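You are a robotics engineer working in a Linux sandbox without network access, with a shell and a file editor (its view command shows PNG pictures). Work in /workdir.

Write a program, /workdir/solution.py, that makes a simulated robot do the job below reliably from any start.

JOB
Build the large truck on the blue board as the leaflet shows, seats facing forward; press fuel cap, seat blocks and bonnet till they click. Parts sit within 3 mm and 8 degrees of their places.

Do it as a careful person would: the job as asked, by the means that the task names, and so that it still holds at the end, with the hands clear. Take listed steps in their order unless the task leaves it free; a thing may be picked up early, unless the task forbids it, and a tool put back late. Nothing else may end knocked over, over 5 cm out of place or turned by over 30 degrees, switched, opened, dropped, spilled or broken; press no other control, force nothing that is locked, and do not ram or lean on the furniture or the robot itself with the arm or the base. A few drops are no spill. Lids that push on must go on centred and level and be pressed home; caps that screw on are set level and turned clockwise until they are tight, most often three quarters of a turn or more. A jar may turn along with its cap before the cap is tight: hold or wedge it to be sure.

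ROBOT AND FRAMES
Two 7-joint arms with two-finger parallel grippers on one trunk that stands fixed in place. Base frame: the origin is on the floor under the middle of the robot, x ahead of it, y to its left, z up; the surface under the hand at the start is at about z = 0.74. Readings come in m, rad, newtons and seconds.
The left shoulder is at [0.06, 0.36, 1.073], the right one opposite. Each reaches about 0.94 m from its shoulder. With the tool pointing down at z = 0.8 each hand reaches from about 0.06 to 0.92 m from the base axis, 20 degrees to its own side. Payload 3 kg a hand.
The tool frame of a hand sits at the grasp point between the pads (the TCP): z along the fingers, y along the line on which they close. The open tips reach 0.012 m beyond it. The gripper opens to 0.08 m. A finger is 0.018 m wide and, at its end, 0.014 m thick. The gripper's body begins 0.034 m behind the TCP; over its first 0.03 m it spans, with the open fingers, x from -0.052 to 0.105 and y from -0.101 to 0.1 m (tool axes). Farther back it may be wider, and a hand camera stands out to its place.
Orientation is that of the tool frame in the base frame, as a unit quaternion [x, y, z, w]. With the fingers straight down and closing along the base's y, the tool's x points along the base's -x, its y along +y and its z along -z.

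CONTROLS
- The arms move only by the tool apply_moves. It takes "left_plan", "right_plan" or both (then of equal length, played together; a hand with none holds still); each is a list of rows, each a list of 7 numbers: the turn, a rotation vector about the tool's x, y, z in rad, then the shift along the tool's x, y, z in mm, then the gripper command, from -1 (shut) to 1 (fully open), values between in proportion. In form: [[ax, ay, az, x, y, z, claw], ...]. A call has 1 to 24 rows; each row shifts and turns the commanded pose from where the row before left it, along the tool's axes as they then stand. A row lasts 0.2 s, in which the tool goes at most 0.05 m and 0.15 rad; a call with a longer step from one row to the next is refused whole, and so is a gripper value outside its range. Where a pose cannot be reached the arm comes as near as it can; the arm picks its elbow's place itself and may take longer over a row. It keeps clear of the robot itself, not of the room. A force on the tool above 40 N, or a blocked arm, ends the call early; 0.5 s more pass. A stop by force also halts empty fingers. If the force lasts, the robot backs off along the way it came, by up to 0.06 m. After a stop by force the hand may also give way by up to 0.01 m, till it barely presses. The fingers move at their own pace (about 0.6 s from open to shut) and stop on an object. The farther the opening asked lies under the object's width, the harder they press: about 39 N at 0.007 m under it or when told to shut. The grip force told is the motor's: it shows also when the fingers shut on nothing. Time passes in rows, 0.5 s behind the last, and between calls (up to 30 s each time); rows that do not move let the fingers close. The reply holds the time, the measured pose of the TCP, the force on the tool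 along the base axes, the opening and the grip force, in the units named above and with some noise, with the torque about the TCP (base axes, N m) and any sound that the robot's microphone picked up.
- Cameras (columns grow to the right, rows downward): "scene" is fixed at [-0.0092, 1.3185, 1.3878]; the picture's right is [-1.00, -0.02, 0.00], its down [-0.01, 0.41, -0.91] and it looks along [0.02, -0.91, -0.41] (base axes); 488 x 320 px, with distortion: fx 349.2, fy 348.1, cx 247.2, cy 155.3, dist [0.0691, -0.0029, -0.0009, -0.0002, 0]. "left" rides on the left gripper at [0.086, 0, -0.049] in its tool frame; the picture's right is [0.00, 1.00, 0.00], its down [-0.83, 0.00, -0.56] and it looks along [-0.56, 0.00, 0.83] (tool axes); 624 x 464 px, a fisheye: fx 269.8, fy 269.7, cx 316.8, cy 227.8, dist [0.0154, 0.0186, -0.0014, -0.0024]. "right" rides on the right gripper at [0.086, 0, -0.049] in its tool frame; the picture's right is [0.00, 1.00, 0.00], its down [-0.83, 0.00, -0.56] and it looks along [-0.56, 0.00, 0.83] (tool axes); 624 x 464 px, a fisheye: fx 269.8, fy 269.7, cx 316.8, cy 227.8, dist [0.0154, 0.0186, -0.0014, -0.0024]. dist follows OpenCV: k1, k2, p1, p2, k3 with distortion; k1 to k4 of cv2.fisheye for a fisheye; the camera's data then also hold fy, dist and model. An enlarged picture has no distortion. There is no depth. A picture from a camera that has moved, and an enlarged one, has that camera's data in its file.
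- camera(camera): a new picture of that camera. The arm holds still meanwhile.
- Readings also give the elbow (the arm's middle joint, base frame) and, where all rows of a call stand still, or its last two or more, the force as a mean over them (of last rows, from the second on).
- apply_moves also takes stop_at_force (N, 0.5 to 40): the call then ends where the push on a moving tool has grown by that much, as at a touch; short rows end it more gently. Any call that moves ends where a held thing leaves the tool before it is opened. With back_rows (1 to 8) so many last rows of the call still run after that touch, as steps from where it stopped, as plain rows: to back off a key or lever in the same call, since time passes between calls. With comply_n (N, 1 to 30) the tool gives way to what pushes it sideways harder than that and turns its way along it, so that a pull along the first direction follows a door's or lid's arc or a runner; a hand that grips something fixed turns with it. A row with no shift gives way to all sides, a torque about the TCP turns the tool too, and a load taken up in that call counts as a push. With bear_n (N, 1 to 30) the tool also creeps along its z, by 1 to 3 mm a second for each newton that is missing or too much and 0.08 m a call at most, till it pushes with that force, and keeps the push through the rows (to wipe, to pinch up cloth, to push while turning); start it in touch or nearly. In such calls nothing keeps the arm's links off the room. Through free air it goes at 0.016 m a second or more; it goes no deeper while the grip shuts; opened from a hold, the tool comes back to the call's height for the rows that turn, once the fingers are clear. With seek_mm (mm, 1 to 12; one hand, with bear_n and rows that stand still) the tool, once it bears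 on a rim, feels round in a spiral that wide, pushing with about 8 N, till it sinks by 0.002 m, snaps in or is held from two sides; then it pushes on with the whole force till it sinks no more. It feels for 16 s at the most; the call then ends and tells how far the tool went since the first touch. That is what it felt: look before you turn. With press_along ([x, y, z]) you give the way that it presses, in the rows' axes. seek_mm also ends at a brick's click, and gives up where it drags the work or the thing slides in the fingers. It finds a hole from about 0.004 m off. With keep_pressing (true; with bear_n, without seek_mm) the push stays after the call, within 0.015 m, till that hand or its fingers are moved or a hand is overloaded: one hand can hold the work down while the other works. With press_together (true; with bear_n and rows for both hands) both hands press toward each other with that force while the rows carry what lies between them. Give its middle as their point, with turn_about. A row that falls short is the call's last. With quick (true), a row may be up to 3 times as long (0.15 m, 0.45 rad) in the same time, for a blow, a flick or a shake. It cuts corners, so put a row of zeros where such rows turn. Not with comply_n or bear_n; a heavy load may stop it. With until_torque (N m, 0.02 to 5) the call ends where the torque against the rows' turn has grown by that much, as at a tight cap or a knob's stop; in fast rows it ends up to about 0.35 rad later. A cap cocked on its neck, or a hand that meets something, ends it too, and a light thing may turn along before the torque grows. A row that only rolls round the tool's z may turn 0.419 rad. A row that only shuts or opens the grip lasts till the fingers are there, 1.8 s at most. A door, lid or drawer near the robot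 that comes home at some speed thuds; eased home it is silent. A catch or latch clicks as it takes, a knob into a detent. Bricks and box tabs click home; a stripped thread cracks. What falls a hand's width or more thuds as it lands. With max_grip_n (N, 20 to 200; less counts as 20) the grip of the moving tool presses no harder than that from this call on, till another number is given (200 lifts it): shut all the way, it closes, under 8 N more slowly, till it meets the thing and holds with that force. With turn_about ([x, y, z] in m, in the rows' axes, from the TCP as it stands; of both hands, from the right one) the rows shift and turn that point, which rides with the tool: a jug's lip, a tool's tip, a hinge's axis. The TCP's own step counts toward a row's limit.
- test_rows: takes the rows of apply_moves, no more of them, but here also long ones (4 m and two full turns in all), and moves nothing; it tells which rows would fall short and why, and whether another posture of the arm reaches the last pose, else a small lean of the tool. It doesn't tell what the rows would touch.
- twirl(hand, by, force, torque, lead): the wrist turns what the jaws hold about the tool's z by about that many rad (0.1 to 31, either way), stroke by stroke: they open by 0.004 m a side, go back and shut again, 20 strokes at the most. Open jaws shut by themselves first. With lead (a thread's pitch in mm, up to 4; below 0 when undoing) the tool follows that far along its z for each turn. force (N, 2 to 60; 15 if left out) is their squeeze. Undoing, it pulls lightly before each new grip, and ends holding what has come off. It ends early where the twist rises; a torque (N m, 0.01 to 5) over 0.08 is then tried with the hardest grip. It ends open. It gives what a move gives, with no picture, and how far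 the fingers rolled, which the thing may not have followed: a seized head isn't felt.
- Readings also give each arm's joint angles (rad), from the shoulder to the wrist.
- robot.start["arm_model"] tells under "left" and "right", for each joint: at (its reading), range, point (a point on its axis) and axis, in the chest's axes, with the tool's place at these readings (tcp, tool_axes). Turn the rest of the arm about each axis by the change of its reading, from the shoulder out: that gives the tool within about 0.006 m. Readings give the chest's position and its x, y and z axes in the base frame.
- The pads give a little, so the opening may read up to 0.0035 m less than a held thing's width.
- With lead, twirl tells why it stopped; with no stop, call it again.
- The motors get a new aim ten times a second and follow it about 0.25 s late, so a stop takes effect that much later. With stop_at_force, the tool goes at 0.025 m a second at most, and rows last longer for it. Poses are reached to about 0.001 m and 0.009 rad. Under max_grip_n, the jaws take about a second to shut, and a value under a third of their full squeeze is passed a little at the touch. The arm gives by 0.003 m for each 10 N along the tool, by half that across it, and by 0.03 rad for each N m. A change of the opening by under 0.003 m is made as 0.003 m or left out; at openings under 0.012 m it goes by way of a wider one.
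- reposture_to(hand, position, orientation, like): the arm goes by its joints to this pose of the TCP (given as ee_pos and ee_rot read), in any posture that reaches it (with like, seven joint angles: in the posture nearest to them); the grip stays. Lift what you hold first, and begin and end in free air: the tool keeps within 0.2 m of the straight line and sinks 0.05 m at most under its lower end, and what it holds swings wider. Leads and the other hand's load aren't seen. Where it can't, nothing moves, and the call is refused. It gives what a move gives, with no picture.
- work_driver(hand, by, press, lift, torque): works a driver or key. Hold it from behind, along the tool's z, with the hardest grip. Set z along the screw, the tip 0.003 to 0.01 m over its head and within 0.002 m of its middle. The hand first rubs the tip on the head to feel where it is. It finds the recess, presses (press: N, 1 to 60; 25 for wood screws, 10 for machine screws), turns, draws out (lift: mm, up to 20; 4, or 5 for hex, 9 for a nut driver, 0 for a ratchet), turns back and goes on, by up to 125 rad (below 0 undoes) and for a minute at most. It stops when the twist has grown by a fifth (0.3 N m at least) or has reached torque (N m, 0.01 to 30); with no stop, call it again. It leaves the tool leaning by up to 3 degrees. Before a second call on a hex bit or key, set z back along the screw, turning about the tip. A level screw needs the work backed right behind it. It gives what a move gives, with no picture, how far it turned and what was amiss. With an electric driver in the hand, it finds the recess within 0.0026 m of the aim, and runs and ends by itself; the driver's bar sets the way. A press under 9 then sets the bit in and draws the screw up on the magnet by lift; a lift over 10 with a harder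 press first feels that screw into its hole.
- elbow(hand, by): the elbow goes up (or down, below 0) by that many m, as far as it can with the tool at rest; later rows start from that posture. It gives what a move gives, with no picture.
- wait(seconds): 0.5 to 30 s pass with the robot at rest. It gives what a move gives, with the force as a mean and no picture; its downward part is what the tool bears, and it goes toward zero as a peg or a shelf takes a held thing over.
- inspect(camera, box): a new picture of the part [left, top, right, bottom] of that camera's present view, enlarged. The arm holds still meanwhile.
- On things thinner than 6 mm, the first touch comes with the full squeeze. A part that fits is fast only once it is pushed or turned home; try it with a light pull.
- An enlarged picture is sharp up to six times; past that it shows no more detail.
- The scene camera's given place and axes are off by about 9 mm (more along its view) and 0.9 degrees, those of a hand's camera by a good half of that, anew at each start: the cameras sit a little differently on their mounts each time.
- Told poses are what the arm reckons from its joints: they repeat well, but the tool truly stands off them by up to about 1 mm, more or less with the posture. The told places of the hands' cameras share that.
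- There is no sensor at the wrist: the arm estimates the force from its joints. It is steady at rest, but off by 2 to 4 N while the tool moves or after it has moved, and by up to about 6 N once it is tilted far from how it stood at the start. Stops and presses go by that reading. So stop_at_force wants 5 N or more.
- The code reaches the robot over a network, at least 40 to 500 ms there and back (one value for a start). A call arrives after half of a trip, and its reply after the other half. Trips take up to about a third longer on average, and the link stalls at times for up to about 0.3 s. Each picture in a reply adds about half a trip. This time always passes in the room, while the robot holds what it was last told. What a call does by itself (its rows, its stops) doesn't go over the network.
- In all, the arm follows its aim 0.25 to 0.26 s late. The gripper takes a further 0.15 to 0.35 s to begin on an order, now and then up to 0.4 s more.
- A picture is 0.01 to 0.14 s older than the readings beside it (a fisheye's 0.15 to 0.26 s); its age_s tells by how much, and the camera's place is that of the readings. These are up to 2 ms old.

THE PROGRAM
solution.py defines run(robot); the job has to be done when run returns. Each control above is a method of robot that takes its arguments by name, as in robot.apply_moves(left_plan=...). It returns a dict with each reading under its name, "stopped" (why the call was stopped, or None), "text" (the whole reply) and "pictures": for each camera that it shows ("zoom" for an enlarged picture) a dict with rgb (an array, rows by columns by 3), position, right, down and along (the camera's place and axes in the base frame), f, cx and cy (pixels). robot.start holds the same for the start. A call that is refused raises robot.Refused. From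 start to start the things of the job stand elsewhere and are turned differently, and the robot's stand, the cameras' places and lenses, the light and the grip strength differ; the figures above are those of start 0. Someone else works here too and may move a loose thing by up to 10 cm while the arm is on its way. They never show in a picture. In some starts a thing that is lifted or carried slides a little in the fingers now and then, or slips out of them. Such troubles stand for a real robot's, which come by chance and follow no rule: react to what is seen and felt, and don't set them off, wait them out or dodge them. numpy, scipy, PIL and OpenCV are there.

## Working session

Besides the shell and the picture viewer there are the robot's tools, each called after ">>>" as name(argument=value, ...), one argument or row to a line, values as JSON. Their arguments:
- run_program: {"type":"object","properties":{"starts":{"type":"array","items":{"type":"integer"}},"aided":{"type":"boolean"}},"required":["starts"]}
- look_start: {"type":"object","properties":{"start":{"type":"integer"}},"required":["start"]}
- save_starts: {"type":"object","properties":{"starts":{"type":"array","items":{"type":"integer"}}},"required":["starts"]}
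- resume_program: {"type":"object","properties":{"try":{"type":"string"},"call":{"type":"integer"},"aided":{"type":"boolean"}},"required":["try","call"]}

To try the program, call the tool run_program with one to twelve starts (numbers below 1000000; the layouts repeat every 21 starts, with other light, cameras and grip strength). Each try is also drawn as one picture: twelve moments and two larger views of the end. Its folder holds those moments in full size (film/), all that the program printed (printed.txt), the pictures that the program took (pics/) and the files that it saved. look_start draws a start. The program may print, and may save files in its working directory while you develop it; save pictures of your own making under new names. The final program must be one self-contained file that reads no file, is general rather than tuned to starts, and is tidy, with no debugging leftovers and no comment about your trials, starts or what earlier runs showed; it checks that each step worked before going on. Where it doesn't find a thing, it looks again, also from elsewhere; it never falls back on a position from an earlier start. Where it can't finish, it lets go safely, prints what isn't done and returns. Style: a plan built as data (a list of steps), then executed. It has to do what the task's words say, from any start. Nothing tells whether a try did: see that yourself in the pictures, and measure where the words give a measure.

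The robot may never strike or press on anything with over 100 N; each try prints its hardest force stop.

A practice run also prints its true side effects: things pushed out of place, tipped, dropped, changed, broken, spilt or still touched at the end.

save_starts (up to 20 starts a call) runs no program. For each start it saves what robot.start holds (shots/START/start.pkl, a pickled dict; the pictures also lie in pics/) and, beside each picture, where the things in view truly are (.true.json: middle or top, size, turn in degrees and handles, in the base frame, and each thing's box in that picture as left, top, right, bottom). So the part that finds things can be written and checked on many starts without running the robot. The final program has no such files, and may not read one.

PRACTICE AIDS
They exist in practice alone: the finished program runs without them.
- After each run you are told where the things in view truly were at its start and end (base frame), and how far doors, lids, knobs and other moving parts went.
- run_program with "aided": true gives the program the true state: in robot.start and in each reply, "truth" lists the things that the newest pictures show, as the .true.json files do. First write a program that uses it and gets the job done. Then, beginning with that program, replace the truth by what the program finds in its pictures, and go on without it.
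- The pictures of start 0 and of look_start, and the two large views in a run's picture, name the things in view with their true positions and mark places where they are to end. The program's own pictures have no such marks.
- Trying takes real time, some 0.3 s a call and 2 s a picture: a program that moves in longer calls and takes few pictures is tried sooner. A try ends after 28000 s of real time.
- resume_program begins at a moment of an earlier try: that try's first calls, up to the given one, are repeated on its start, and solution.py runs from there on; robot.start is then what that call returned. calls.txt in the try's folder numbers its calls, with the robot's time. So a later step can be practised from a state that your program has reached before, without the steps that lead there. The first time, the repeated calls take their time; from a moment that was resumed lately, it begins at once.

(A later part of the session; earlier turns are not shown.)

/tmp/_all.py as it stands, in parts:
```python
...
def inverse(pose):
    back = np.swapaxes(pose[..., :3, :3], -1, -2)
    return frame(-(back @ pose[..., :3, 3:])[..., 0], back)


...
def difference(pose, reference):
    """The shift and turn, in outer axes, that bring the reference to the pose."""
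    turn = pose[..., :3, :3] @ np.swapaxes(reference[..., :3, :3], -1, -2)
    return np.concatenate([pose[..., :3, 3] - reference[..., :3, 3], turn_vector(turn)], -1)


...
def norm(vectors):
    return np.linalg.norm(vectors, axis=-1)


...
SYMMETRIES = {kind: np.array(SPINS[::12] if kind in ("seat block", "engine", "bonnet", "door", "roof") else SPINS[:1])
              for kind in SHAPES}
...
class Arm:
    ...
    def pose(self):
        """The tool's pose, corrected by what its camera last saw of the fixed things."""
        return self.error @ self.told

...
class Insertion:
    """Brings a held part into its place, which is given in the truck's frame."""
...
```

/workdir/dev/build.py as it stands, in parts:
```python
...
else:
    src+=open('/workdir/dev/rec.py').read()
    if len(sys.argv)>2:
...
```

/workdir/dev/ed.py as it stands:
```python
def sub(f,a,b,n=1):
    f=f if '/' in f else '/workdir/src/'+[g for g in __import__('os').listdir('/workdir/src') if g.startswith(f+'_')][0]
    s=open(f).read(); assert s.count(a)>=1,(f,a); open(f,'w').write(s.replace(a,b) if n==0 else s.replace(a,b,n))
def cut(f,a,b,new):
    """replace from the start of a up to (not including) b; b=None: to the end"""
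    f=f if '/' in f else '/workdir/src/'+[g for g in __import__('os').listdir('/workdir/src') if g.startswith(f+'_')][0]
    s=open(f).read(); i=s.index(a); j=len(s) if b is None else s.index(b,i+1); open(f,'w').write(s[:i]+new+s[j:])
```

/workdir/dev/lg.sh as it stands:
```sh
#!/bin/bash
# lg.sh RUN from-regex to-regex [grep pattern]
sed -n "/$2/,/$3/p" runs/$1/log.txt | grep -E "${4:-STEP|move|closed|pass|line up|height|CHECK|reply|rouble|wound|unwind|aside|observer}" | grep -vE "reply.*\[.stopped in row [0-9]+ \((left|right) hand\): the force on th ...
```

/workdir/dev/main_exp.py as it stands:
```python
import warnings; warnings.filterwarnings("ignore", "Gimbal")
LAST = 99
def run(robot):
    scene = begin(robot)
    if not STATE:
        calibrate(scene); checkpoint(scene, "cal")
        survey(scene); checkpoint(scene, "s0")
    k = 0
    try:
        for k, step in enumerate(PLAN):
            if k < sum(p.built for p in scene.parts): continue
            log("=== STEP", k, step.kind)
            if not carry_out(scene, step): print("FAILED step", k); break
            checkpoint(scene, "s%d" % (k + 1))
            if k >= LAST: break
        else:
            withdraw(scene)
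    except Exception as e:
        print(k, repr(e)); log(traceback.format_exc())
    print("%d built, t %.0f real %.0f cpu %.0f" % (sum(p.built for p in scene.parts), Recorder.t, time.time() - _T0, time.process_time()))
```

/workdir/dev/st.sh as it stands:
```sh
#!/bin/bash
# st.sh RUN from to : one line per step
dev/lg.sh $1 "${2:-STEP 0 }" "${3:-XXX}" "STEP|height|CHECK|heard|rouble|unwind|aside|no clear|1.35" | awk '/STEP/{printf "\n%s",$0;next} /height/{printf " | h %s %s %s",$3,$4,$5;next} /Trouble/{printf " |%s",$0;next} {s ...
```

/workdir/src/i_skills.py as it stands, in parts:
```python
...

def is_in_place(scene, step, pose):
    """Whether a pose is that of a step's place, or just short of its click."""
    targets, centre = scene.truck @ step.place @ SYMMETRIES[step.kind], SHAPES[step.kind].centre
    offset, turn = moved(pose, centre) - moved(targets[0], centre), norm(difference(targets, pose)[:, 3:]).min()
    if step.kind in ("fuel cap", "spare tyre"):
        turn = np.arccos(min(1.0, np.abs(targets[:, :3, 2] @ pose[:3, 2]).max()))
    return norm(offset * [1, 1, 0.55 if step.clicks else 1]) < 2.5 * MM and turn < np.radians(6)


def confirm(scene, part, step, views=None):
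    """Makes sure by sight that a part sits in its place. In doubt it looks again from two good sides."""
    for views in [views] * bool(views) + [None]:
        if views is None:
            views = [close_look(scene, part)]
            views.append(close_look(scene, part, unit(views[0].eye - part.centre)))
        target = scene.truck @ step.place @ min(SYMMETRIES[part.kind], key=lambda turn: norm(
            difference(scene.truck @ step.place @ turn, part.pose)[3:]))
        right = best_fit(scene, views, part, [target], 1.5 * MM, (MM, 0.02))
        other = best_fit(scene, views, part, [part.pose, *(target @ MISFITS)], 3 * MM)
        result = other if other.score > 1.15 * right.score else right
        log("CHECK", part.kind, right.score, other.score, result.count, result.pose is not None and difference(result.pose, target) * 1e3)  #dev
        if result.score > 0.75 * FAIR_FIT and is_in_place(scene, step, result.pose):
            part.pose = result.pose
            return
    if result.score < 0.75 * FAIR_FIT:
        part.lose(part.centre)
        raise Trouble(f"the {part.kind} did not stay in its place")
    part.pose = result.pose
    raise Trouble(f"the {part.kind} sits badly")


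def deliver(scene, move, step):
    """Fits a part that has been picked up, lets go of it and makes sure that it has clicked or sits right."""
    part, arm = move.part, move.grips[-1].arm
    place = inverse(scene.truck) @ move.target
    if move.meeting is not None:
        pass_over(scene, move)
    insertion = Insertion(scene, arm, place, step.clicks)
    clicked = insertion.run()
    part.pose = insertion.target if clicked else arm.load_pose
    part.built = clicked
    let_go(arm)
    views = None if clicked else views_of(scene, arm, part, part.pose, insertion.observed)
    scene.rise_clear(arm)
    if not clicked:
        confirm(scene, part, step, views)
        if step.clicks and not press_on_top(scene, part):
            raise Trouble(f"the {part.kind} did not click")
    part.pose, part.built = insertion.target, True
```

```bash
cd /workdir; export OMP_NUM_THREADS=1; sed -n '/STEP 3/,/STEP 6/p' runs/023_start3/log.txt | awk '$1<="[223"' | grep -E "look|STEP|reply|height|move|aside|put|closed" | sed -E 's/ +/ /g; s/array//g; s/\[[^]]*\] (\[[^]]*\])$/\1/' | cut -c1-140 | tail -42
```

```text
[150 341s] look right 0.43 618 5 [ 0.28 0.11 -3. ]
[154 354s] look right 0.48 113 4 [ 0.06 0.23 -4.47]
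[154 354s] move 3.57 [('left', 28, ([ -0., -0., 24., 90., -15., 180.]))]
[160 368s] look left 0.9 22 1 [ 0.06 0.23 -4.47]
[162 372s] closed 27.3 28.02 [ 0.24 0. -0.28 -0. 4.64 -0. ] 19.6
[168 385s] look right 0.66 798 4 [ 0.28 -0.03 -0.82]
[169 385s] look left 0.67 519 4 [ 0.38 -0.02 -0.93]
[171 389s] look right 0.66 767 2 [ 0.34 0.01 -0.2 ]
[172 389s] look left 0.64 455 3 [ 0.34 0.13 -0.65]
[173 393s] reply left ["stopped in row 9 (left hand): the force on the tool changed by as much as was asked; the commanded pose now lies on 
[173 393s] height [0. 1. 2.9]
[173 393s] height [0. 1. 2.9]
[174 396s] reply left ['heard: snap', "stopped in row 10 (left hand): the force on the tool changed by as much as was asked; the commanded p
[178 400s] === STEP 4 seat block
[180 403s] look right 0.36 243 7 [ 2.13 3.9 -0.68]
[182 408s] look right 0.0 1 1 [ 2.13 3.9 -0.68]
[182 408s] move 2.41 [('right', 30, ([ 8., 0., 21., 0., 0., 180.]))]
[185 414s] look right 0.0 1 1 [ 2.13 3.9 -0.68]
[187 418s] closed 29.5 30.02 [-0.36 -0. 0.7 0. -0.54 0. ] 19.5
[197 442s] look left 0.73 794 2 [0.25 0.59 0.27]
[198 442s] look right 0.68 639 1 [0.4 0.39 0.69]
[200 445s] look left 0.73 690 1 [0.26 0.45 0.35]
[201 445s] look right 0.67 494 1 [0.42 0.38 0.54]
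[202 448s] reply right ["stopped in row 6 (right hand): the force on the tool changed by as much as was asked; the commanded pose now lies o
[202 448s] height [ 0.7 1. -0.3]
[203 450s] reply right ["stopped in row 7 (right hand): the force on the tool changed by as much as was asked; the commanded pose now lies o
[203 450s] height [-0.4 0.8 1.1]
[205 452s] look left 0.74 789 1 [0.28 0.38 0.27]
[206 452s] look right 0.67 628 1 [0.43 0.28 0.59]
[208 455s] look left 0.74 690 1 [0.29 0.4 0.21]
[209 455s] look right 0.68 488 1 [0.45 0.33 0.31]
[210 458s] reply right ["stopped in row 6 (right hand): the force on the tool changed by as much as was asked; the commanded pose now lies o
[210 458s] height [-1. -0.2 0. ]
[211 460s] reply right ["stopped in row 7 (right hand): the force on the tool changed by as much as was asked; the commanded pose now lies o
[211 460s] height [-0.7 1. 0.4]
[212 477s] reply right [ 2.3 -8.2 10.6] ['the right tool went since the first touch: [-0.0041, 0.0008, -0.005]']
[213 478s] height [ 4.6 -1.8 -1.7]
[214 481s] reply right ['heard: snap', "stopped in row 10 (right hand): the force on the tool changed by as much as was asked; the commanded
[218 485s] === STEP 5 dashboard
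[220 488s] look left 0.42 211 5 [-3.33 -4.27 -1.49]
[222 495s] look left 0.0 1 1 [-3.33 -4.27 -1.49]
[222 495s] move 3.56 [('left', 16, ([ -1., 0., 48., -90., -0., -180.]))]
```

```bash
cd /workdir; export OMP_NUM_THREADS=1; W=170 dev/lg.sh 023_start3 "STEP 4 " "STEP 5" "height|load|line|slid|refit|joint"; python3 dev/rv.py 023_start3 180 208 209 && echo ok
```

```text
[180] refit seat block 0.6 [0.2 -0.1 0.1 1.4 -9.1 2.88]
[182] refit seat block 0.7 [-0.0 -0.1 0.4 -8.3 -6.2 5.3 ]
[182] joint 0.6 [-0.0 0.0 -0.0 -1.4 -0.7 3.6 ] [352.9 34.0 -0.0 72.3 0.4 0.37]
[185] refit seat block 0.7 [0.2 -0.0 0.2 -4.5 1.8 1 ]
[185] joint 0.6 [-0.0 0.0 -0.0 -0.7 0.9 0.15] [352.8 34.0 -0.0 72.3 0.4 0.31]
[198] load seat block 0.5 288 [-0.7 0.4 -0.0 1.1 1.6 -0.72]
[198] line up [1.3 3.9 19.6 1.6 0.7 -0.13]
[201] load seat block 0.5 263 [0.2 0.1 -0.0 -3.4 2.3 0.22]
[201] line up [-0.1 0.2 8.6 -1.4 -4.1 -0.53]
[202] height [-0.1 0.3 5.1 -2.8 5.7 0.89] [0.7 1 -0.3]
[203] height [0.1 0.5 5.0 -1.4 1.5 0.89] [-0.4 0.8 1.1]
[206] load seat block 0.5 286 [0.3 -0.3 -0.4 2.4 -4.4 1.78]
[206] line up [0.4 -0.5 18.9 3.5 -0.6 -0.99]
[209] load seat block 0.5 288 [-0.9 -0.0 0.2 0.3 3.5 1.91]
[209] line up [-0.6 0.7 9.0 -6.8 -2.7 -2.36]
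[210] height [0.9 0.3 5.2 1.6 5.7 -0.93] [-1 -0.2 0 ]
[211] height [0.4 0.8 5.0 3.0 1.5 -0.94] [-0.7 1 0.4]
[213] height [-3.4 1.3 0.2 11.5 -4.0 -23.58] [4.6 -1.8 -1.7]
ok
```

View /tmp/a.png

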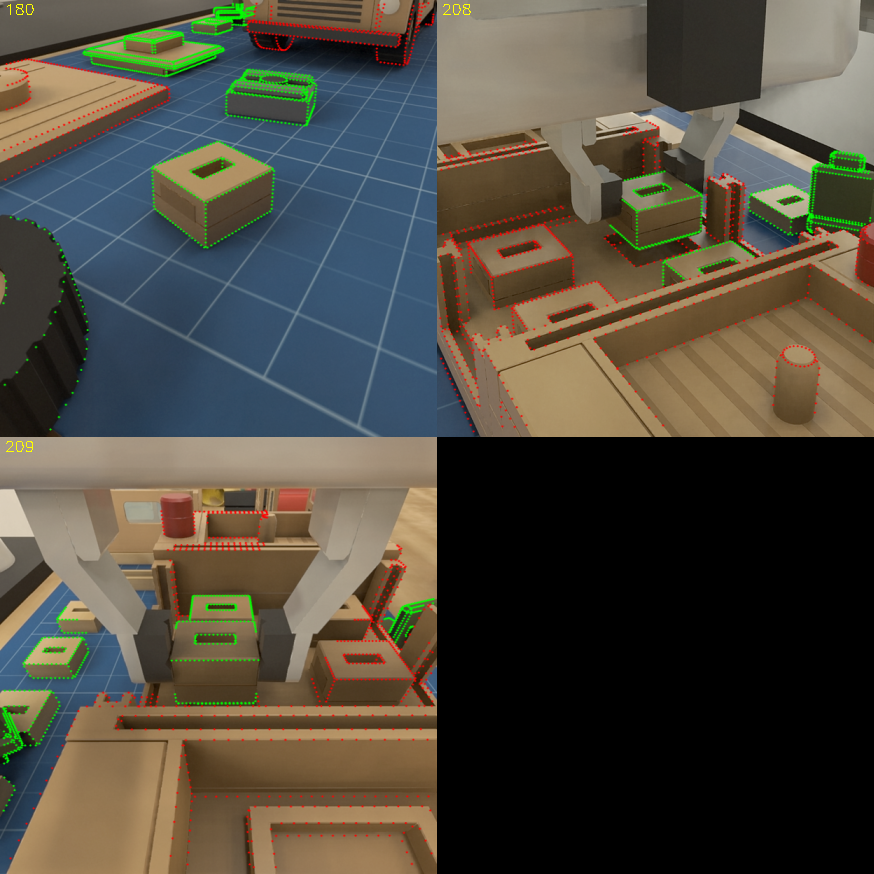

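```bash
cd /workdir; export OMP_NUM_THREADS=1; cat > /tmp/e.py <<'E'
import sys; sys.path.insert(0,'/workdir/dev')
from ed import *
sub('i','''def is_in_place(scene''','''def place_like(scene, step, pose):
    """Of the equally good ways to fill a step's place, the one that is turned most like a pose."""
    places = step.place @ SYMMETRIES[step.kind]
    return places[norm(difference(scene.truck @ places, pose)[:, 3:]).argmin()]


def is_in_place(scene''')
sub('i','''        target = scene.truck @ step.place @ min(SYMMETRIES[part.kind], key=lambda turn: norm(
            difference(scene.truck @ step.place @ turn, part.pose)[3:]))
''','''        target = scene.truck @ place_like(scene, step, part.pose)
''')
sub('i','''    place = inverse(scene.truck) @ move.target
''','')
sub('i','Insertion(scene, arm, place, step.clicks)','Insertion(scene, arm, place_like(scene, step, move.target), step.clicks)')
E
python3 /tmp/e.py; python3 dev/build.py dev/main_exp.py
```

```text
2370 lines
```

>>> run_program(
  starts=[3,4,5,6],
)

```text
start 3: the program ran to its end; ended at 1761 s after 804 calls; force stops 0; side effects: none; picture: runs/024_start3/film.png
truly, at the start (base frame, m): black dashboard middle [0.433, 0.506, 0.77], turned -136.0 degrees; green truck seat middle [0.346, 0.246, 0.768], turned 105.0 degrees; green truck seat middle [0.51, 0.247, 0.76], turned 13.0 degrees; green truck seat middle [0.522, 0.174, 0.76], turned 105.0 degrees; green truck seat middle [0.268, 0.048, 0.773], turned -143.0 degrees; grey engine block middle [0.426, -0.184, 0.754], turned 11.0 degrees; truck windscreen middle [0.305, 0.446, 0.774], turned -90.0 degrees; cab back panel middle [0.305, 0.359, 0.774], turned -90.0 degrees; cab door panel middle [0.5, 0.42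, 0.781], turned -90.0 degrees; cab door panel middle [0.5, 0.31, 0.781], turned -90.0 degrees; cab door panel middle [0.435, 0.42, 0.781], turned -90.0 degrees; cab door panel middle [0.435, 0.31, 0.781], turned -90.0 degrees; cab roof middle [0.302, -0.273, 0.756], turned -90.0 degrees; large spare tyre middle [0.432, -0.368, 0.755], turned -2.0 degrees; red fuel cap middle [0.231, 0.161, 0.752], turned 79.0 degrees; slotted seat block middle [0.449, -0.288, 0.754], turned 162.0 degrees
truly, at the end (base frame, m): black dashboard middle [0.414, 0.021, 0.804], turned -90.0 degrees; green truck seat middle [0.386, 0.103, 0.813], turned -90.0 degrees; green truck seat middle [0.443, 0.055, 0.813], turned -90.0 degrees; green truck seat middle [0.386, 0.055, 0.813], turned -90.0 degrees; green truck seat middle [0.443, 0.103, 0.813], turned -90.0 degrees; grey engine block middle [0.415, -0.041, 0.8], turned 90.0 degrees; truck windscreen middle [0.414, 0.004, 0.822], turned -90.0 degrees; cab back panel middle [0.415, 0.127, 0.822], turned -90.0 degrees; cab door panel middle [0.472, 0.037, 0.813], turned -90.0 degrees; cab door panel middle [0.357, 0.038, 0.813], turned -90.0 degrees; cab door panel middle [0.472, 0.093, 0.813], turned 90.0 degrees; cab door panel middle [0.357, 0.093, 0.813], turned -90.0 degrees; cab roof middle [0.415, 0.065, 0.856], turned -90.0 degrees; large spare tyre middle [0.415, 0.172, 0.809], turned 114.0 degrees; red fuel cap middle [0.364, 0.153, 0.818], turned 77.0 degrees; slotted seat block middle [0.387, 0.055, 0.786], turned 90.0 degrees
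seat block: the right hand was stopped: stopped in row 6 (right hand): the force on the tool changed by as much as was asked; the commanded pose now lies on the row's line, as far along as the tool got
20 built, t 1761 real 2264 cpu 422

start 4: the program ran to its end; ended at 2098 s after 798 calls; force stops 0; side effects: none; picture: runs/024_start4/film.png
truly, at the start (base frame, m): black dashboard middle [0.566, 0.184, 0.772], turned 168.0 degrees; green truck seat middle [0.263, 0.285, 0.76], turned -165.0 degrees; green truck seat middle [0.437, 0.288, 0.76], turned -68.0 degrees; green truck seat middle [0.61, 0.041, 0.758], turned 0.0 degrees; green truck seat middle [0.263, 0.017, 0.76], turned -174.0 degrees; grey engine block middle [0.587, -0.263, 0.754], turned -127.0 degrees; truck windscreen middle [0.355, 0.446, 0.774], turned -90.0 degrees; cab back panel middle [0.355, 0.359, 0.774], turned -90.0 degrees; cab door panel middle [0.55, 0.42, 0.781], turned -90.0 degrees; cab door panel middle [0.55, 0.31, 0.781], turned -90.0 degrees; cab door panel middle [0.485, 0.42, 0.781], turned -90.0 degrees; cab door panel middle [0.485, 0.31, 0.781], turned -90.0 degrees; cab roof middle [0.349, -0.301, 0.756], turned 71.0 degrees; large spare tyre middle [0.488, -0.197, 0.755], turned -8.0 degrees; red fuel cap middle [0.274, -0.068, 0.752], turned 151.0 degrees; slotted seat block middle [0.358, -0.051, 0.754], turned -39.0 degrees
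truly, at the end (base frame, m): black dashboard middle [0.465, 0.02, 0.804], turned -90.0 degrees; green truck seat middle [0.493, 0.055, 0.813], turned -90.0 degrees; green truck seat middle [0.437, 0.054, 0.813], turned -90.0 degrees; green truck seat middle [0.436, 0.102, 0.813], turned -90.0 degrees; green truck seat middle [0.492, 0.102, 0.813], turned -90.0 degrees; grey engine block middle [0.465, -0.041, 0.8], turned -90.0 degrees; truck windscreen middle [0.465, 0.003, 0.822], turned -90.0 degrees; cab back panel middle [0.464, 0.125, 0.822], turned -90.0 degrees; cab door panel middle [0.522, 0.093, 0.813], turned -90.0 degrees; cab door panel middle [0.407, 0.036, 0.813], turned -90.0 degrees; cab door panel middle [0.522, 0.037, 0.813], turned 90.0 degrees; cab door panel middle [0.407, 0.092, 0.813], turned -90.0 degrees; cab roof middle [0.464, 0.063, 0.856], turned -89.0 degrees; large spare tyre middle [0.464, 0.171, 0.809], turned -50.0 degrees; red fuel cap middle [0.413, 0.152, 0.818], turned -154.0 degrees; slotted seat block middle [0.493, 0.055, 0.786], turned -90.0 degrees
seat: the right hand has no clear way
seat: the seat was not where it had been
20 built, t 2098 real 2549 cpu 444

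start 5: the program ran to its end; ended at 2467 s after 966 calls; force stops 1, the hardest at 40 N; side effects: none; picture: runs/024_start5/film.png
truly, at the start (base frame, m): black dashboard middle [0.26, 0.149, 0.767], turned -174.0 degrees; green truck seat middle [0.33, 0.11, 0.771], turned -7.0 degrees; green truck seat middle [0.593, -0.048, 0.76], turned 19.0 degrees; green truck seat middle [0.28, 0.044, 0.765], turned -155.0 degrees; green truck seat middle [0.277, -0.1, 0.76], turned 159.0 degrees; grey engine block middle [0.545, -0.284, 0.754], turned 152.0 degrees; truck windscreen middle [0.355, 0.296, 0.774], turned -90.0 degrees; cab back panel middle [0.355, 0.209, 0.774], turned -90.0 degrees; cab door panel middle [0.55, 0.27, 0.781], turned -90.0 degrees; cab door panel middle [0.55, 0.16, 0.781], turned -90.0 degrees; cab door panel middle [0.485, 0.27, 0.781], turned -90.0 degrees; cab door panel middle [0.485, 0.16, 0.781], turned -90.0 degrees; cab roof middle [0.36, -0.514, 0.756], turned -79.0 degrees; large spare tyre middle [0.49, -0.466, 0.755], turned 127.0 degrees; red fuel cap middle [0.57, -0.123, 0.752], turned 45.0 degrees; slotted seat block middle [0.354, -0.388, 0.754], turned -179.0 degrees
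truly, at the end (base frame, m): black dashboard middle [0.468, -0.128, 0.804], turned -89.0 degrees; green truck seat middle [0.494, -0.045, 0.813], turned -90.0 degrees; green truck seat middle [0.495, -0.094, 0.813], turned -89.0 degrees; green truck seat middle [0.438, -0.046, 0.813], turned -90.0 degrees; green truck seat middle [0.439, -0.094, 0.813], turned -89.0 degrees; grey engine block middle [0.468, -0.19, 0.8], turned 91.0 degrees; truck windscreen middle [0.468, -0.145, 0.822], turned -89.0 degrees; cab back panel middle [0.466, -0.023, 0.822], turned -89.0 degrees; cab door panel middle [0.524, -0.112, 0.813], turned -89.0 degrees; cab door panel middle [0.41, -0.113, 0.813], turned -89.0 degrees; cab door panel middle [0.409, -0.056, 0.813], turned -90.0 degrees; cab door panel middle [0.524, -0.055, 0.813], turned -89.0 degrees; cab roof middle [0.468, -0.083, 0.856], turned -90.0 degrees; large spare tyre middle [0.466, 0.024, 0.809], turned -141.0 degrees; red fuel cap middle [0.415, 0.004, 0.818], turned 38.0 degrees; slotted seat block middle [0.494, -0.046, 0.786], turned 91.0 degrees
seat block: the seat block was not where it had been
seat block: the right hand was stopped: stopped in row 5 (right hand): the held thing left the tool; the commanded pose is now the measured one
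seat block: the seat block did not click
seat block: the seat block was not where it had been
seat block: the seat block did not click
seat block: the seat block did not click
seat block: the seat block was not where it had been
20 built, t 2467 real 3005 cpu 507

start 6: the program ran to its end; ended at 1571 s after 703 calls; force stops 0; side effects: none; picture: runs/024_start6/film.png
truly, at the start (base frame, m): black dashboard middle [0.455, 0.247, 0.772], turned -90.0 degrees; green truck seat middle [0.473, 0.455, 0.759], turned 90.0 degrees; green truck seat middle [0.402, 0.205, 0.765], turned -67.0 degrees; green truck seat middle [0.34, 0.258, 0.764], turned -116.0 degrees; green truck seat middle [0.658, -0.015, 0.768], turned -25.0 degrees; grey engine block middle [0.632, -0.418, 0.754], turned -141.0 degrees; truck windscreen middle [0.455, 0.394, 0.774], turned -90.0 degrees; cab back panel middle [0.455, 0.31, 0.774], turned -90.0 degrees; cab door panel middle [0.65, 0.37, 0.781], turned -90.0 degrees; cab door panel middle [0.65, 0.26, 0.781], turned -90.0 degrees; cab door panel middle [0.585, 0.37, 0.781], turned -90.0 degrees; cab door panel middle [0.585, 0.26, 0.781], turned -90.0 degrees; cab roof middle [0.452, -0.323, 0.756], turned -90.0 degrees; large spare tyre middle [0.575, -0.343, 0.755], turned -90.0 degrees; red fuel cap middle [0.67, -0.331, 0.752], turned 14.0 degrees; slotted seat block middle [0.692, -0.185, 0.754], turned -67.0 degrees
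truly, at the end (base frame, m): black dashboard middle [0.567, -0.029, 0.804], turned -90.0 degrees; green truck seat middle [0.539, 0.005, 0.813], turned -90.0 degrees; green truck seat middle [0.538, 0.053, 0.813], turned -90.0 degrees; green truck seat middle [0.595, 0.005, 0.813], turned -90.0 degrees; green truck seat middle [0.595, 0.053, 0.813], turned -90.0 degrees; grey engine block middle [0.567, -0.091, 0.8], turned -90.0 degrees; truck windscreen middle [0.567, -0.046, 0.822], turned -90.0 degrees; cab back panel middle [0.567, 0.076, 0.822], turned -90.0 degrees; cab door panel middle [0.624, -0.013, 0.813], turned -90.0 degrees; cab door panel middle [0.509, -0.013, 0.813], turned -90.0 degrees; cab door panel middle [0.624, 0.043, 0.813], turned -90.0 degrees; cab door panel middle [0.509, 0.043, 0.813], turned -90.0 degrees; cab roof middle [0.567, 0.015, 0.856], turned 90.0 degrees; large spare tyre middle [0.567, 0.122, 0.809], turned -20.0 degrees; red fuel cap middle [0.515, 0.103, 0.818], turned -114.0 degrees; slotted seat block middle [0.538, 0.053, 0.786], turned -90.0 degrees
20 built, t 1571 real 2041 cpu 357
```

```bash
cd /workdir; dev/st.sh 024_start5 | cut -c1-130; W=150 dev/lg.sh 024_start5 "STEP 1 " "STEP 5" "STEP|move|reply|rouble|closed|aside|put|line|height|slid|CHECK|unw" | head -120
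```

```text
[50] 0 fuel cap | h -0.0 -0.4 1.5 | snap
[81] 1 seat block | joint 0.6 [0.0 0.0 -0.0 -0.7 -1.3 2.24] [302.8 -111.0 -0.0 91.5 0.5 0.29] | h 0.2 0.1 1.2 | snap
[111] 2 seat block | look right 0.6 617 1 [0.1 0.4 0.0 -0.3 0.6 0.34] [-0.5 0.0 4.12] | load seat block 0.7 225 [0.6 -0.2 -0.1 4.9
[141] 3 seat block |[148] ! seat block was not where it had been  |[167] ! right hand was stopped: : the held thing left the tool;
[273] 4 seat block |[276] ! seat block was not where it had been  | h 0.7 -0.6 -0.1 | CHECK seat block 0.3 0.3 264 [0.1 -0.2 -0.0 
[465] 5 dashboard | look left 0.6 766 2 [-0.4 -0.7 -0.3 -0.1 2.7 -1.34] [1.5 1.3 10.88] | look right 0.6 1197 2 [-0.6 0.1 0.1 -0.1
[501] 6 seat | unwind | no vantage 1 the left hand has no clear way | h 0.1 0.4 0.1 | CHECK seat 0.3 0.3 565 [-0.0 0.2 0.3 1.1 0.4
[533] 7 seat | unwind | no vantage 1.2 the right hand has no clear way | h -0.6 -0.3 0.6 | look right 0.5 883 1 [-0.5 0.1 0.2 -0.1
[565] 8 seat | h 0.0 -0.0 0.3 | CHECK seat 0.4 0.4 695 [0.1 0.0 0.2 2.8 -0.9 -0.9 ]
[614] 9 seat | h 0.2 0.4 0.7 | CHECK seat 0.4 0.3 571 [0.3 0.2 0.1 3.1 -1.8 0.7 ]
[659] 10 engine | aside engine right 34.0 0.0 [-8 0 17 -180 0 -180.] | look left 0.6 584 2 [-0.1 -0.6 -0.1 -0.9 4.4 -1.05] [1.6 1.
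[701] 11 bonnet | h 0.5 -0.3 1.6 | snap', 'stops so far: 1, the hardest at 40 N
[728] 12 back panel | h 0.0 -0.0 -0.4 | CHECK back panel 0.5 0.5 521 [0.1 -0.0 -0.0 12.9 0.7 1.75]
[755] 13 windscreen | look left 0.0 1 1 [0.0 0.0 0.4 0.9 0.0 -0.01] [1.5 1.2 12.28] | refit windscreen 0.6 [0.2 2.5 0.6 68.4 -3.0 
[782] 14 door | h 0.2 0.4 0.3 | CHECK door 0.6 0.5 148 [-0.0 -0.1 -0 -1.3 -2.3 3.05]
[814] 15 door | h 0.1 -0.7 0.6 | CHECK door 0.5 0.5 152 [0.2 -0.0 0.2 -0.2 -9.9 2.46]
[845] 16 door | line up [-1.3 1.1 87.3 9.2 2.1 5.61] | h -0.5 0.0 0.4 | CHECK door 0.5 0.5 194 [0.0 -0.1 -0.0 0.2 -0.1 -4.88]
[875] 17 door | h 0.3 -0.3 0.4 | look left 0.6 126 3 [-0.4 0.2 -0.5 1.3 2.4 1.35] [1.4 0.8 10.95] | CHECK door 0.4 0.5 148 [0.0 -0
[907] 18 roof | h 0.8 0.0 0.0 | CHECK roof 0.4 0.4 851 [0.9 0.4 -0.4 0.4 -2.1 -3.62]
[934] 19 spare tyre | h -0.1 -0.3 -0.6 | CHECK spare tyre 0.2 0.3 232 [0.0 0.7 1.3 -22.8 0.2 67.27]
[81] === STEP 1 seat block
[87] move 3.4 [('right', 30, ([8., 0., 23., -180., -15., -180.]))]
[92] closed 29.5 30.0 [-0.5 -0 -0.7 0 2.5 -0 ] 21.0
[101] line up [1.8 0.6 18.6 -15.8 0.9 -2.15]
[104] line up [0.1 -0.1 8.8 1.9 -4.0 -1.68]
[105] height [0.2 0.1 1.2 1.9 -4.4 1.12] [2.3 -0.4 0.9]
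[107] reply right [2.1 -0.3 1.2] ['heard: snap
[111] === STEP 2 seat block
[117] move 2.0 [('right', 30, ([-4., 0., 23., -180., 0., -180.]))]
[122] closed 29.3 30.0 [0.4 -0 -0.7 -0 0.8 -0 ] 20.0
[131] line up [1.1 -0.5 19.4 -0 -2.8 -1.33]
[134] line up [-0.3 0.1 9.0 3.0 -3.4 -3.89]
[135] height [0.2 -0.1 1.3 5.8 5.0 -3.93] [0.1 0 0.1]
[137] reply right [-0.4 -0.8 0.6] ['heard: snap
[141] === STEP 3 seat block
[145] move 2.1 [('right', 30, ([8., 0., 19., 0., 0., 180.]))]
[148] Trouble the seat block was not where it had been 
[160] move 2.4 [('right', 30, ([-8., 0., 21., -180., 0., -180.]))]
[165] closed 29.5 30.0 [-0.2 -0 -0.2 0 7.4 -0 ] 16.7
[167] reply right [0.6 -0.4 0.4] [': the held thing left the tool; the commanded pose is now the measured one']
[167] Trouble the right hand was stopped: : the held thing left the tool; the commanded pose is now the measured one 
[179] move 2.3 [('right', 30, ([8., 0., 21., 0., 0., 180.]))]
[184] closed 28.0 30.0 [0.1 0 -0.3 0 -4.8 -0 ] 16.1
[191] slid? 0.2 270 [-0.0 0.3 -0.8 7.9 -3.0 -6.4 ]
[191] line up [1.4 -0.1 19.9 5.2 0.1 1.89]
[194] slid? 0.2 273 [2.1 1.1 0.4 -43.1 93.5 2.88]
[194] line up [-1.3 -1.4 8.2 -88.0 42.6 -0.36]
[198] slid? 0.3 282 [-0.4 1.1 0.2 -44.2 9.9 -9.98]
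[198] line up [-0.8 -0.2 9 -14.4 37.9 13.75]
[202] line up [-0.3 0.1 9.7 14.2 5.3 -2.88]
[203] height [1.0 0.0 5.9 1.4 -4.4 -3.85] [-0.4 0.6 0 ]
[204] height [0.6 0.1 4.3 0.0 -8.7 -4.09] [-0.4 0.5 -0.1]
[207] slid? 0.3 247 [-9.1 -1.3 2.0 16.0 -450.1 -1.56]
[207] line up [2.4 8.8 18.1 451.4 -20.9 36.84]
[210] slid? 0.2 265 [-0.3 -0.1 -0.2 -2.2 -21.4 1.55]
[210] line up [-0.0 0.2 8.9 8.8 -3.7 5.86]
[211] height [0.3 -0.4 0.2 2.9 -2.1 -0.45] [-0.3 -2.2 0 ]
[219] CHECK seat block 0.2 0.2 260 [-0.6 -1.7 1.1 -70.3 -12.1 -0.82]
[229] Trouble the seat block did not click 
[233] aside seat block right 30.0 0.0 [11 0 20 0 15 180.]
[240] closed 27.8 30.0 [0.2 0 -0.5 0 -3.7 -0 ] 17.0
[241] put down seat block [311.0 50.0 1.4 1.1 -6.6 0.05]
[252] move 1.9 [('right', 30, ([-8., 0., 19., -180., 0., -180.]))]
[257] closed 29.7 30.0 [0.3 -0 0.8 0 1.8 0 ] 16.8
[264] line up [0.9 0.3 19.2 -1.5 -0.6 -2.52]
[267] line up [0.0 -0.4 8.3 -2.1 -1.4 -3.33]
[268] height [-0.1 0.2 1.8 9.1 4.3 5.15] [0.5 -1.2 1.7]
[269] reply right [-0.5 -0.8 -1.3] ['heard: snap
[273] === STEP 4 seat block
[276] Trouble the seat block was not where it had been 
[288] move 2.3 [('right', 30, ([-12., 0., 21., -180., 0., -180.]))]
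[293] closed 29.5 30.0 [-0.3 0 -0.2 -0 1.8 -0 ] 16.5
[300] line up [0.0 -0.7 19.1 14.1 1.2 -3.81]
[303] line up [0.0 0.4 9.4 4.6 6.3 -0.8 ]
[304] height [0.7 -0.6 -0.1 -8.0 1.9 -0.78] [0.4 0.4 0.8]
[312] CHECK seat block 0.3 0.3 264 [0.1 -0.2 -0.0 18.6 -1.0 -2.17]
[323] Trouble the seat block did not click 
[327] aside seat block right 30.0 0.0 [-12 0 21 -180 0 -180.]
[334] closed 29.7 30.0 [0.3 0 -0.6 -0 2.4 0 ] 16.1
[335] put down seat block [399.7 99.9 0.5 120.7 -0.5 1.71]
[346] move 2.3 [('right', 30, ([-12., 0., 21., -180., 0., -180.]))]
[351] closed 29.5 30.0 [-0.0 -0 -0.6 0 5.7 -0 ] 17.1
[359] line up [1.3 0.2 19.2 8.4 -0.0 -3.13]
[362] line up [0.2 0.3 8.8 -2.4 1.7 -6.67]
[363] height [0.3 -0.7 4.5 0.3 -1.0 1.84] [0.1 0.2 2.3]
[364] height [0.3 -0.1 3.8 4.6 -5.2 1.88] [0.7 0.3 0.9]
[367] line up [-0.1 0.0 19.1 1.8 -0.4 3.9 ]
[370] line up [-0.0 0.4 8.6 5.0 -0.1 2.87]
[371] height [-0.0 -0.5 4.4 5.0 -0.1 2.87] [0 0 2.]
[372] height [0.0 -0.7 4.1 2.1 2.6 -2.83] [-0.6 -0.1 2.5]
[373] reply right [0.2 1 1.1] ['went: [0.0003, 0.0002, -0.0051]', ': it sank and bears again, or is held from two sides; the commanded pose is now the
[373] height [0.3 -0.2 -1.1 10.6 5.5 -2.84] [0.2 1 1.1]
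[381] CHECK seat block 0.3 0.3 264 [0.0 -0.6 -0.0 19.0 -0.0 -2.01]
[388] reply right [0.5 0.3 0.2] ['stops so far: 1, the hardest at 40 N', ': the force on the tool passed its limit at 40 N (the readings are from afte
[389] reply right [-0.7 -0.3 0.6] ['stops so far: 1, the hardest at 40 N
[390] reply right [-5 -1.1 11.7] ['stops so far: 1, the hardest at 40 N
[392] reply right [-0.2 0.3 1.2] ['stops so far: 1, the hardest at 40 N
[393] Trouble the seat block did not click 
[397] Trouble the seat block was not where it had been 
[410] aside seat block right 30.0 0.0 [12 -0 -4 0 0 -0.]
[417] closed 29.5 30.0 [0.7 -0 -0.0 -0 -2.3 0 ] 21.0
[418] put down seat block [400.1 100.0 18 30.3 0.9 -179.72]
[422] reply right [1.1 0.1 1.9] ['stops so far: 1, the hardest at 40 N
[429] move 7.1 [('right', 28, ([0., -1., -1., 90., 30., -0.])), ('left', 30, ([12., 0., 21., -180., 0., -180.]))]
[434] closed 27.5 28.0 [-0.3 -0 -1.0 0 3 -0 ] 17.6
[443] closed 29.5 30.0 [-0.2 -0 0.0 0 4.8 -0 ] 21.3
[456] line up [-0.0 0.6 18.0 -6.7 -3.3 8.36]
[459] line up [-0.4 0.4 9.1 5.7 3.6 1.48]
[460] reply left [-1.4 -0.2 0.2] ['stops so far: 1, the hardest at 40 N
[460] height [-0.2 -0.2 1.5 -7 -0.6 1.49] [-1.4 -0.2 0.2]
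[461] reply left [-0.3 0.6 -0.1] ['heard: snap', 'stops so far: 1, the hardest at 40 N
[465] === STEP 5 dashboard
```

```bash
cd /workdir; export OMP_NUM_THREADS=1; W=150 dev/lg.sh 024_start5 "STEP 3 " "STEP 5" "refit|joint|found|search|near" | cut -c1-130 | awk 'NR<=50'; python3 dev/rv.py 024_start5 -n 177 179 219 276 286 288 311 344 397 && echo ok
```

```text
[143] refit seat block 0.6 [-0.4 -0.5 0.4 7.2 1.2 -5.1 ]
[145] refit seat block 0.7 [0.5 0.4 0.2 -1.3 10.5 0.68]
[145] joint 0.6 [0.0 0.5 -0.4 2.2 3.7 1.07] [304.6 134.7 -1.3 -64.2 -11.2 -6.05]
[148] refit seat block 0.0 [0.3 0.2 0.1 -12.6 -12.1 30.11]
[158] refit seat block 0.6 [-0.0 -0.3 0.2 6.5 2.4 2.48]
[160] refit seat block 0.7 [-0.2 0.1 -0.3 -5.8 8.4 -3.33]
[160] joint 0.6 [-0.0 0.1 -0.0 -2.4 1.6 -4.02] [240.9 139.9 -2.0 -179.3 -0.4 11.78]
[163] refit seat block 0.7 [-0.2 0.2 -0.1 3.0 1.9 -0.91]
[163] joint 0.6 [-0.0 0.0 0.0 0.0 -0.2 -1.53] [240.9 139.8 -2.0 -179.4 -0.4 11.76]
[177] refit seat block 0.3 [0.8 0.2 -0.6 112.5 59.6 65.96]
[179] refit seat block 0.3 [-1.0 0.5 0.0 -67.2 -6.6 -57.37]
[179] joint 0.2 [-0.6 1.5 -1.2 -26.2 16.4 -27.18] [261.9 168.1 -5.7 -139.2 -2.9 5.56]
[182] refit seat block 0.2 [1.7 -1.8 -2.3 -51.6 -97.2 -55.13]
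[182] joint 0.2 [0.2 -0.0 -0.2 -19.6 -14.7 -15.19] [262.0 168.3 -5.9 -140.1 -1.5 5.64]
[231] refit seat block 0.3 [0.9 0.8 0.2 -46.3 -21.0 -55.56]
[233] refit seat block 0.3 [0.3 0.0 -1.5 -10.6 113.8 72.28]
[233] joint 0.2 [-0.2 -0.2 0.1 -6.4 25.0 59.2 ] [10.1 28.3 33.5 0.6 -7.0 0.51]
[238] refit seat block 0.2 [-0.1 1.6 -0.9 15.0 13 1.7 ]
[238] joint 0.2 [-0.2 0.2 -0.0 7.8 12.3 6.23] [9.9 28.1 33.5 1.0 -6.6 -0.19]
[250] refit seat block 0.6 [0.1 0.6 -0.1 9.2 -27.3 1.3 ]
[252] refit seat block 0.7 [1.0 -0.8 1.1 -0.8 -11.6 1.7 ]
[252] joint 0.6 [0.0 -0.8 0.4 -4.3 9.7 0.17] [379.6 170.7 -4.9 -95.6 -0.3 -0.08]
[255] refit seat block 0.7 [0.1 0.1 -0.0 -0.1 1.1 0.41]
[255] joint 0.6 [0 0.0 -0.1 -0.2 0.4 -0.66] [379.5 170.7 -5.0 -95.7 -0.3 -0.07]
[276] refit seat block 0.0 [0.1 7.8 -5.0 150.3 -15.7 -33.36]
[286] refit seat block 0.4 [0.2 -0.0 0.2 9.2 -48.7 0.16]
[288] refit seat block 0.4 [0.0 -0.0 -0.6 -24.1 17.9 -3.59]
[288] joint 0.4 [0.3 0.1 -0.3 -7.7 4.3 -6.86] [309.1 49.6 -0.6 -89.1 0.3 -1.06]
[291] refit seat block 0.5 [-0.1 -0.1 0.2 -17 27.9 2.47]
[291] joint 0.4 [-0.1 0.0 0.0 -1.4 11.8 0.7 ] [309.1 49.5 -0.6 -89.1 -0.3 -0.99]
[325] refit seat block 0.4 [-0.5 0.6 -0.5 -18.4 35.3 0.35]
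[327] refit seat block 0.3 [0.8 -0.6 0.3 -14.4 -81.1 -24.37]
[327] joint 0.3 [0.0 -0.2 -0.0 -3.4 -0.6 8.86] [8.9 -28.0 31.3 -179.1 0.1 1.93]
[332] refit seat block 0.4 [0.8 0.8 -0.2 30.2 -27.3 -4.21]
[332] joint 0.3 [0.3 0.2 0.1 15.0 -6.0 -1.7 ] [8.6 -27.6 31.4 -179.2 -0.6 1.57]
[344] refit seat block 0.5 [-0.4 -0.3 0.1 -14.1 -16.6 -4.63]
[346] refit seat block 0.5 [-0.2 -0.2 -0.2 -17.4 22.2 0.51]
[346] joint 0.5 [-0.0 -0.1 -0.0 -5.8 7.6 -1.2 ] [400.3 99.5 -0.3 120.5 -0.8 0.52]
[349] refit seat block 0.6 [0.0 0.0 -0.1 -0.9 -9.1 4.56]
[349] joint 0.5 [-0.0 0 -0.0 -0.8 -2.4 1.9 ] [400.3 99.5 -0.4 120.6 -0.9 0.4 ]
[395] refit seat block 0.2 [-2.2 -0.2 -1.8 26.4 46.7 -52.6 ]
[397] refit seat block 0.0 False
[408] refit seat block 0.6 [0.1 -1.1 2.2 6.1 5.6 -4.67]
[410] refit seat block 0.6 [-0.5 1.5 1.6 3.2 -5.3 6.81]
[410] joint 0.5 [-0.1 1.1 -0.7 2.8 -0 5.8 ] [8.6 -26.7 50.0 0.5 0.8 -180 ]
[415] refit seat block 0.6 [0.2 -0.6 0.6 -2.4 0.1 -2.28]
[415] joint 0.5 [0.1 -0.0 0.0 2.5 -5.1 -2.74] [8.7 -26.5 50.1 0.3 0.9 -179.7 ]
[427] refit seat block 0.6 [-1.5 -0.8 -0.2 -1.5 5.9 -3.39]
[429] refit seat block 0.7 [-0.3 -0.6 0.9 -11.6 -20.2 1.79]
[429] joint 0.6 [0.0 -0.4 0.2 -0.0 -9.7 4.57] [401.7 98.6 18.2 30.1 0.6 -179.57]
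ok
```

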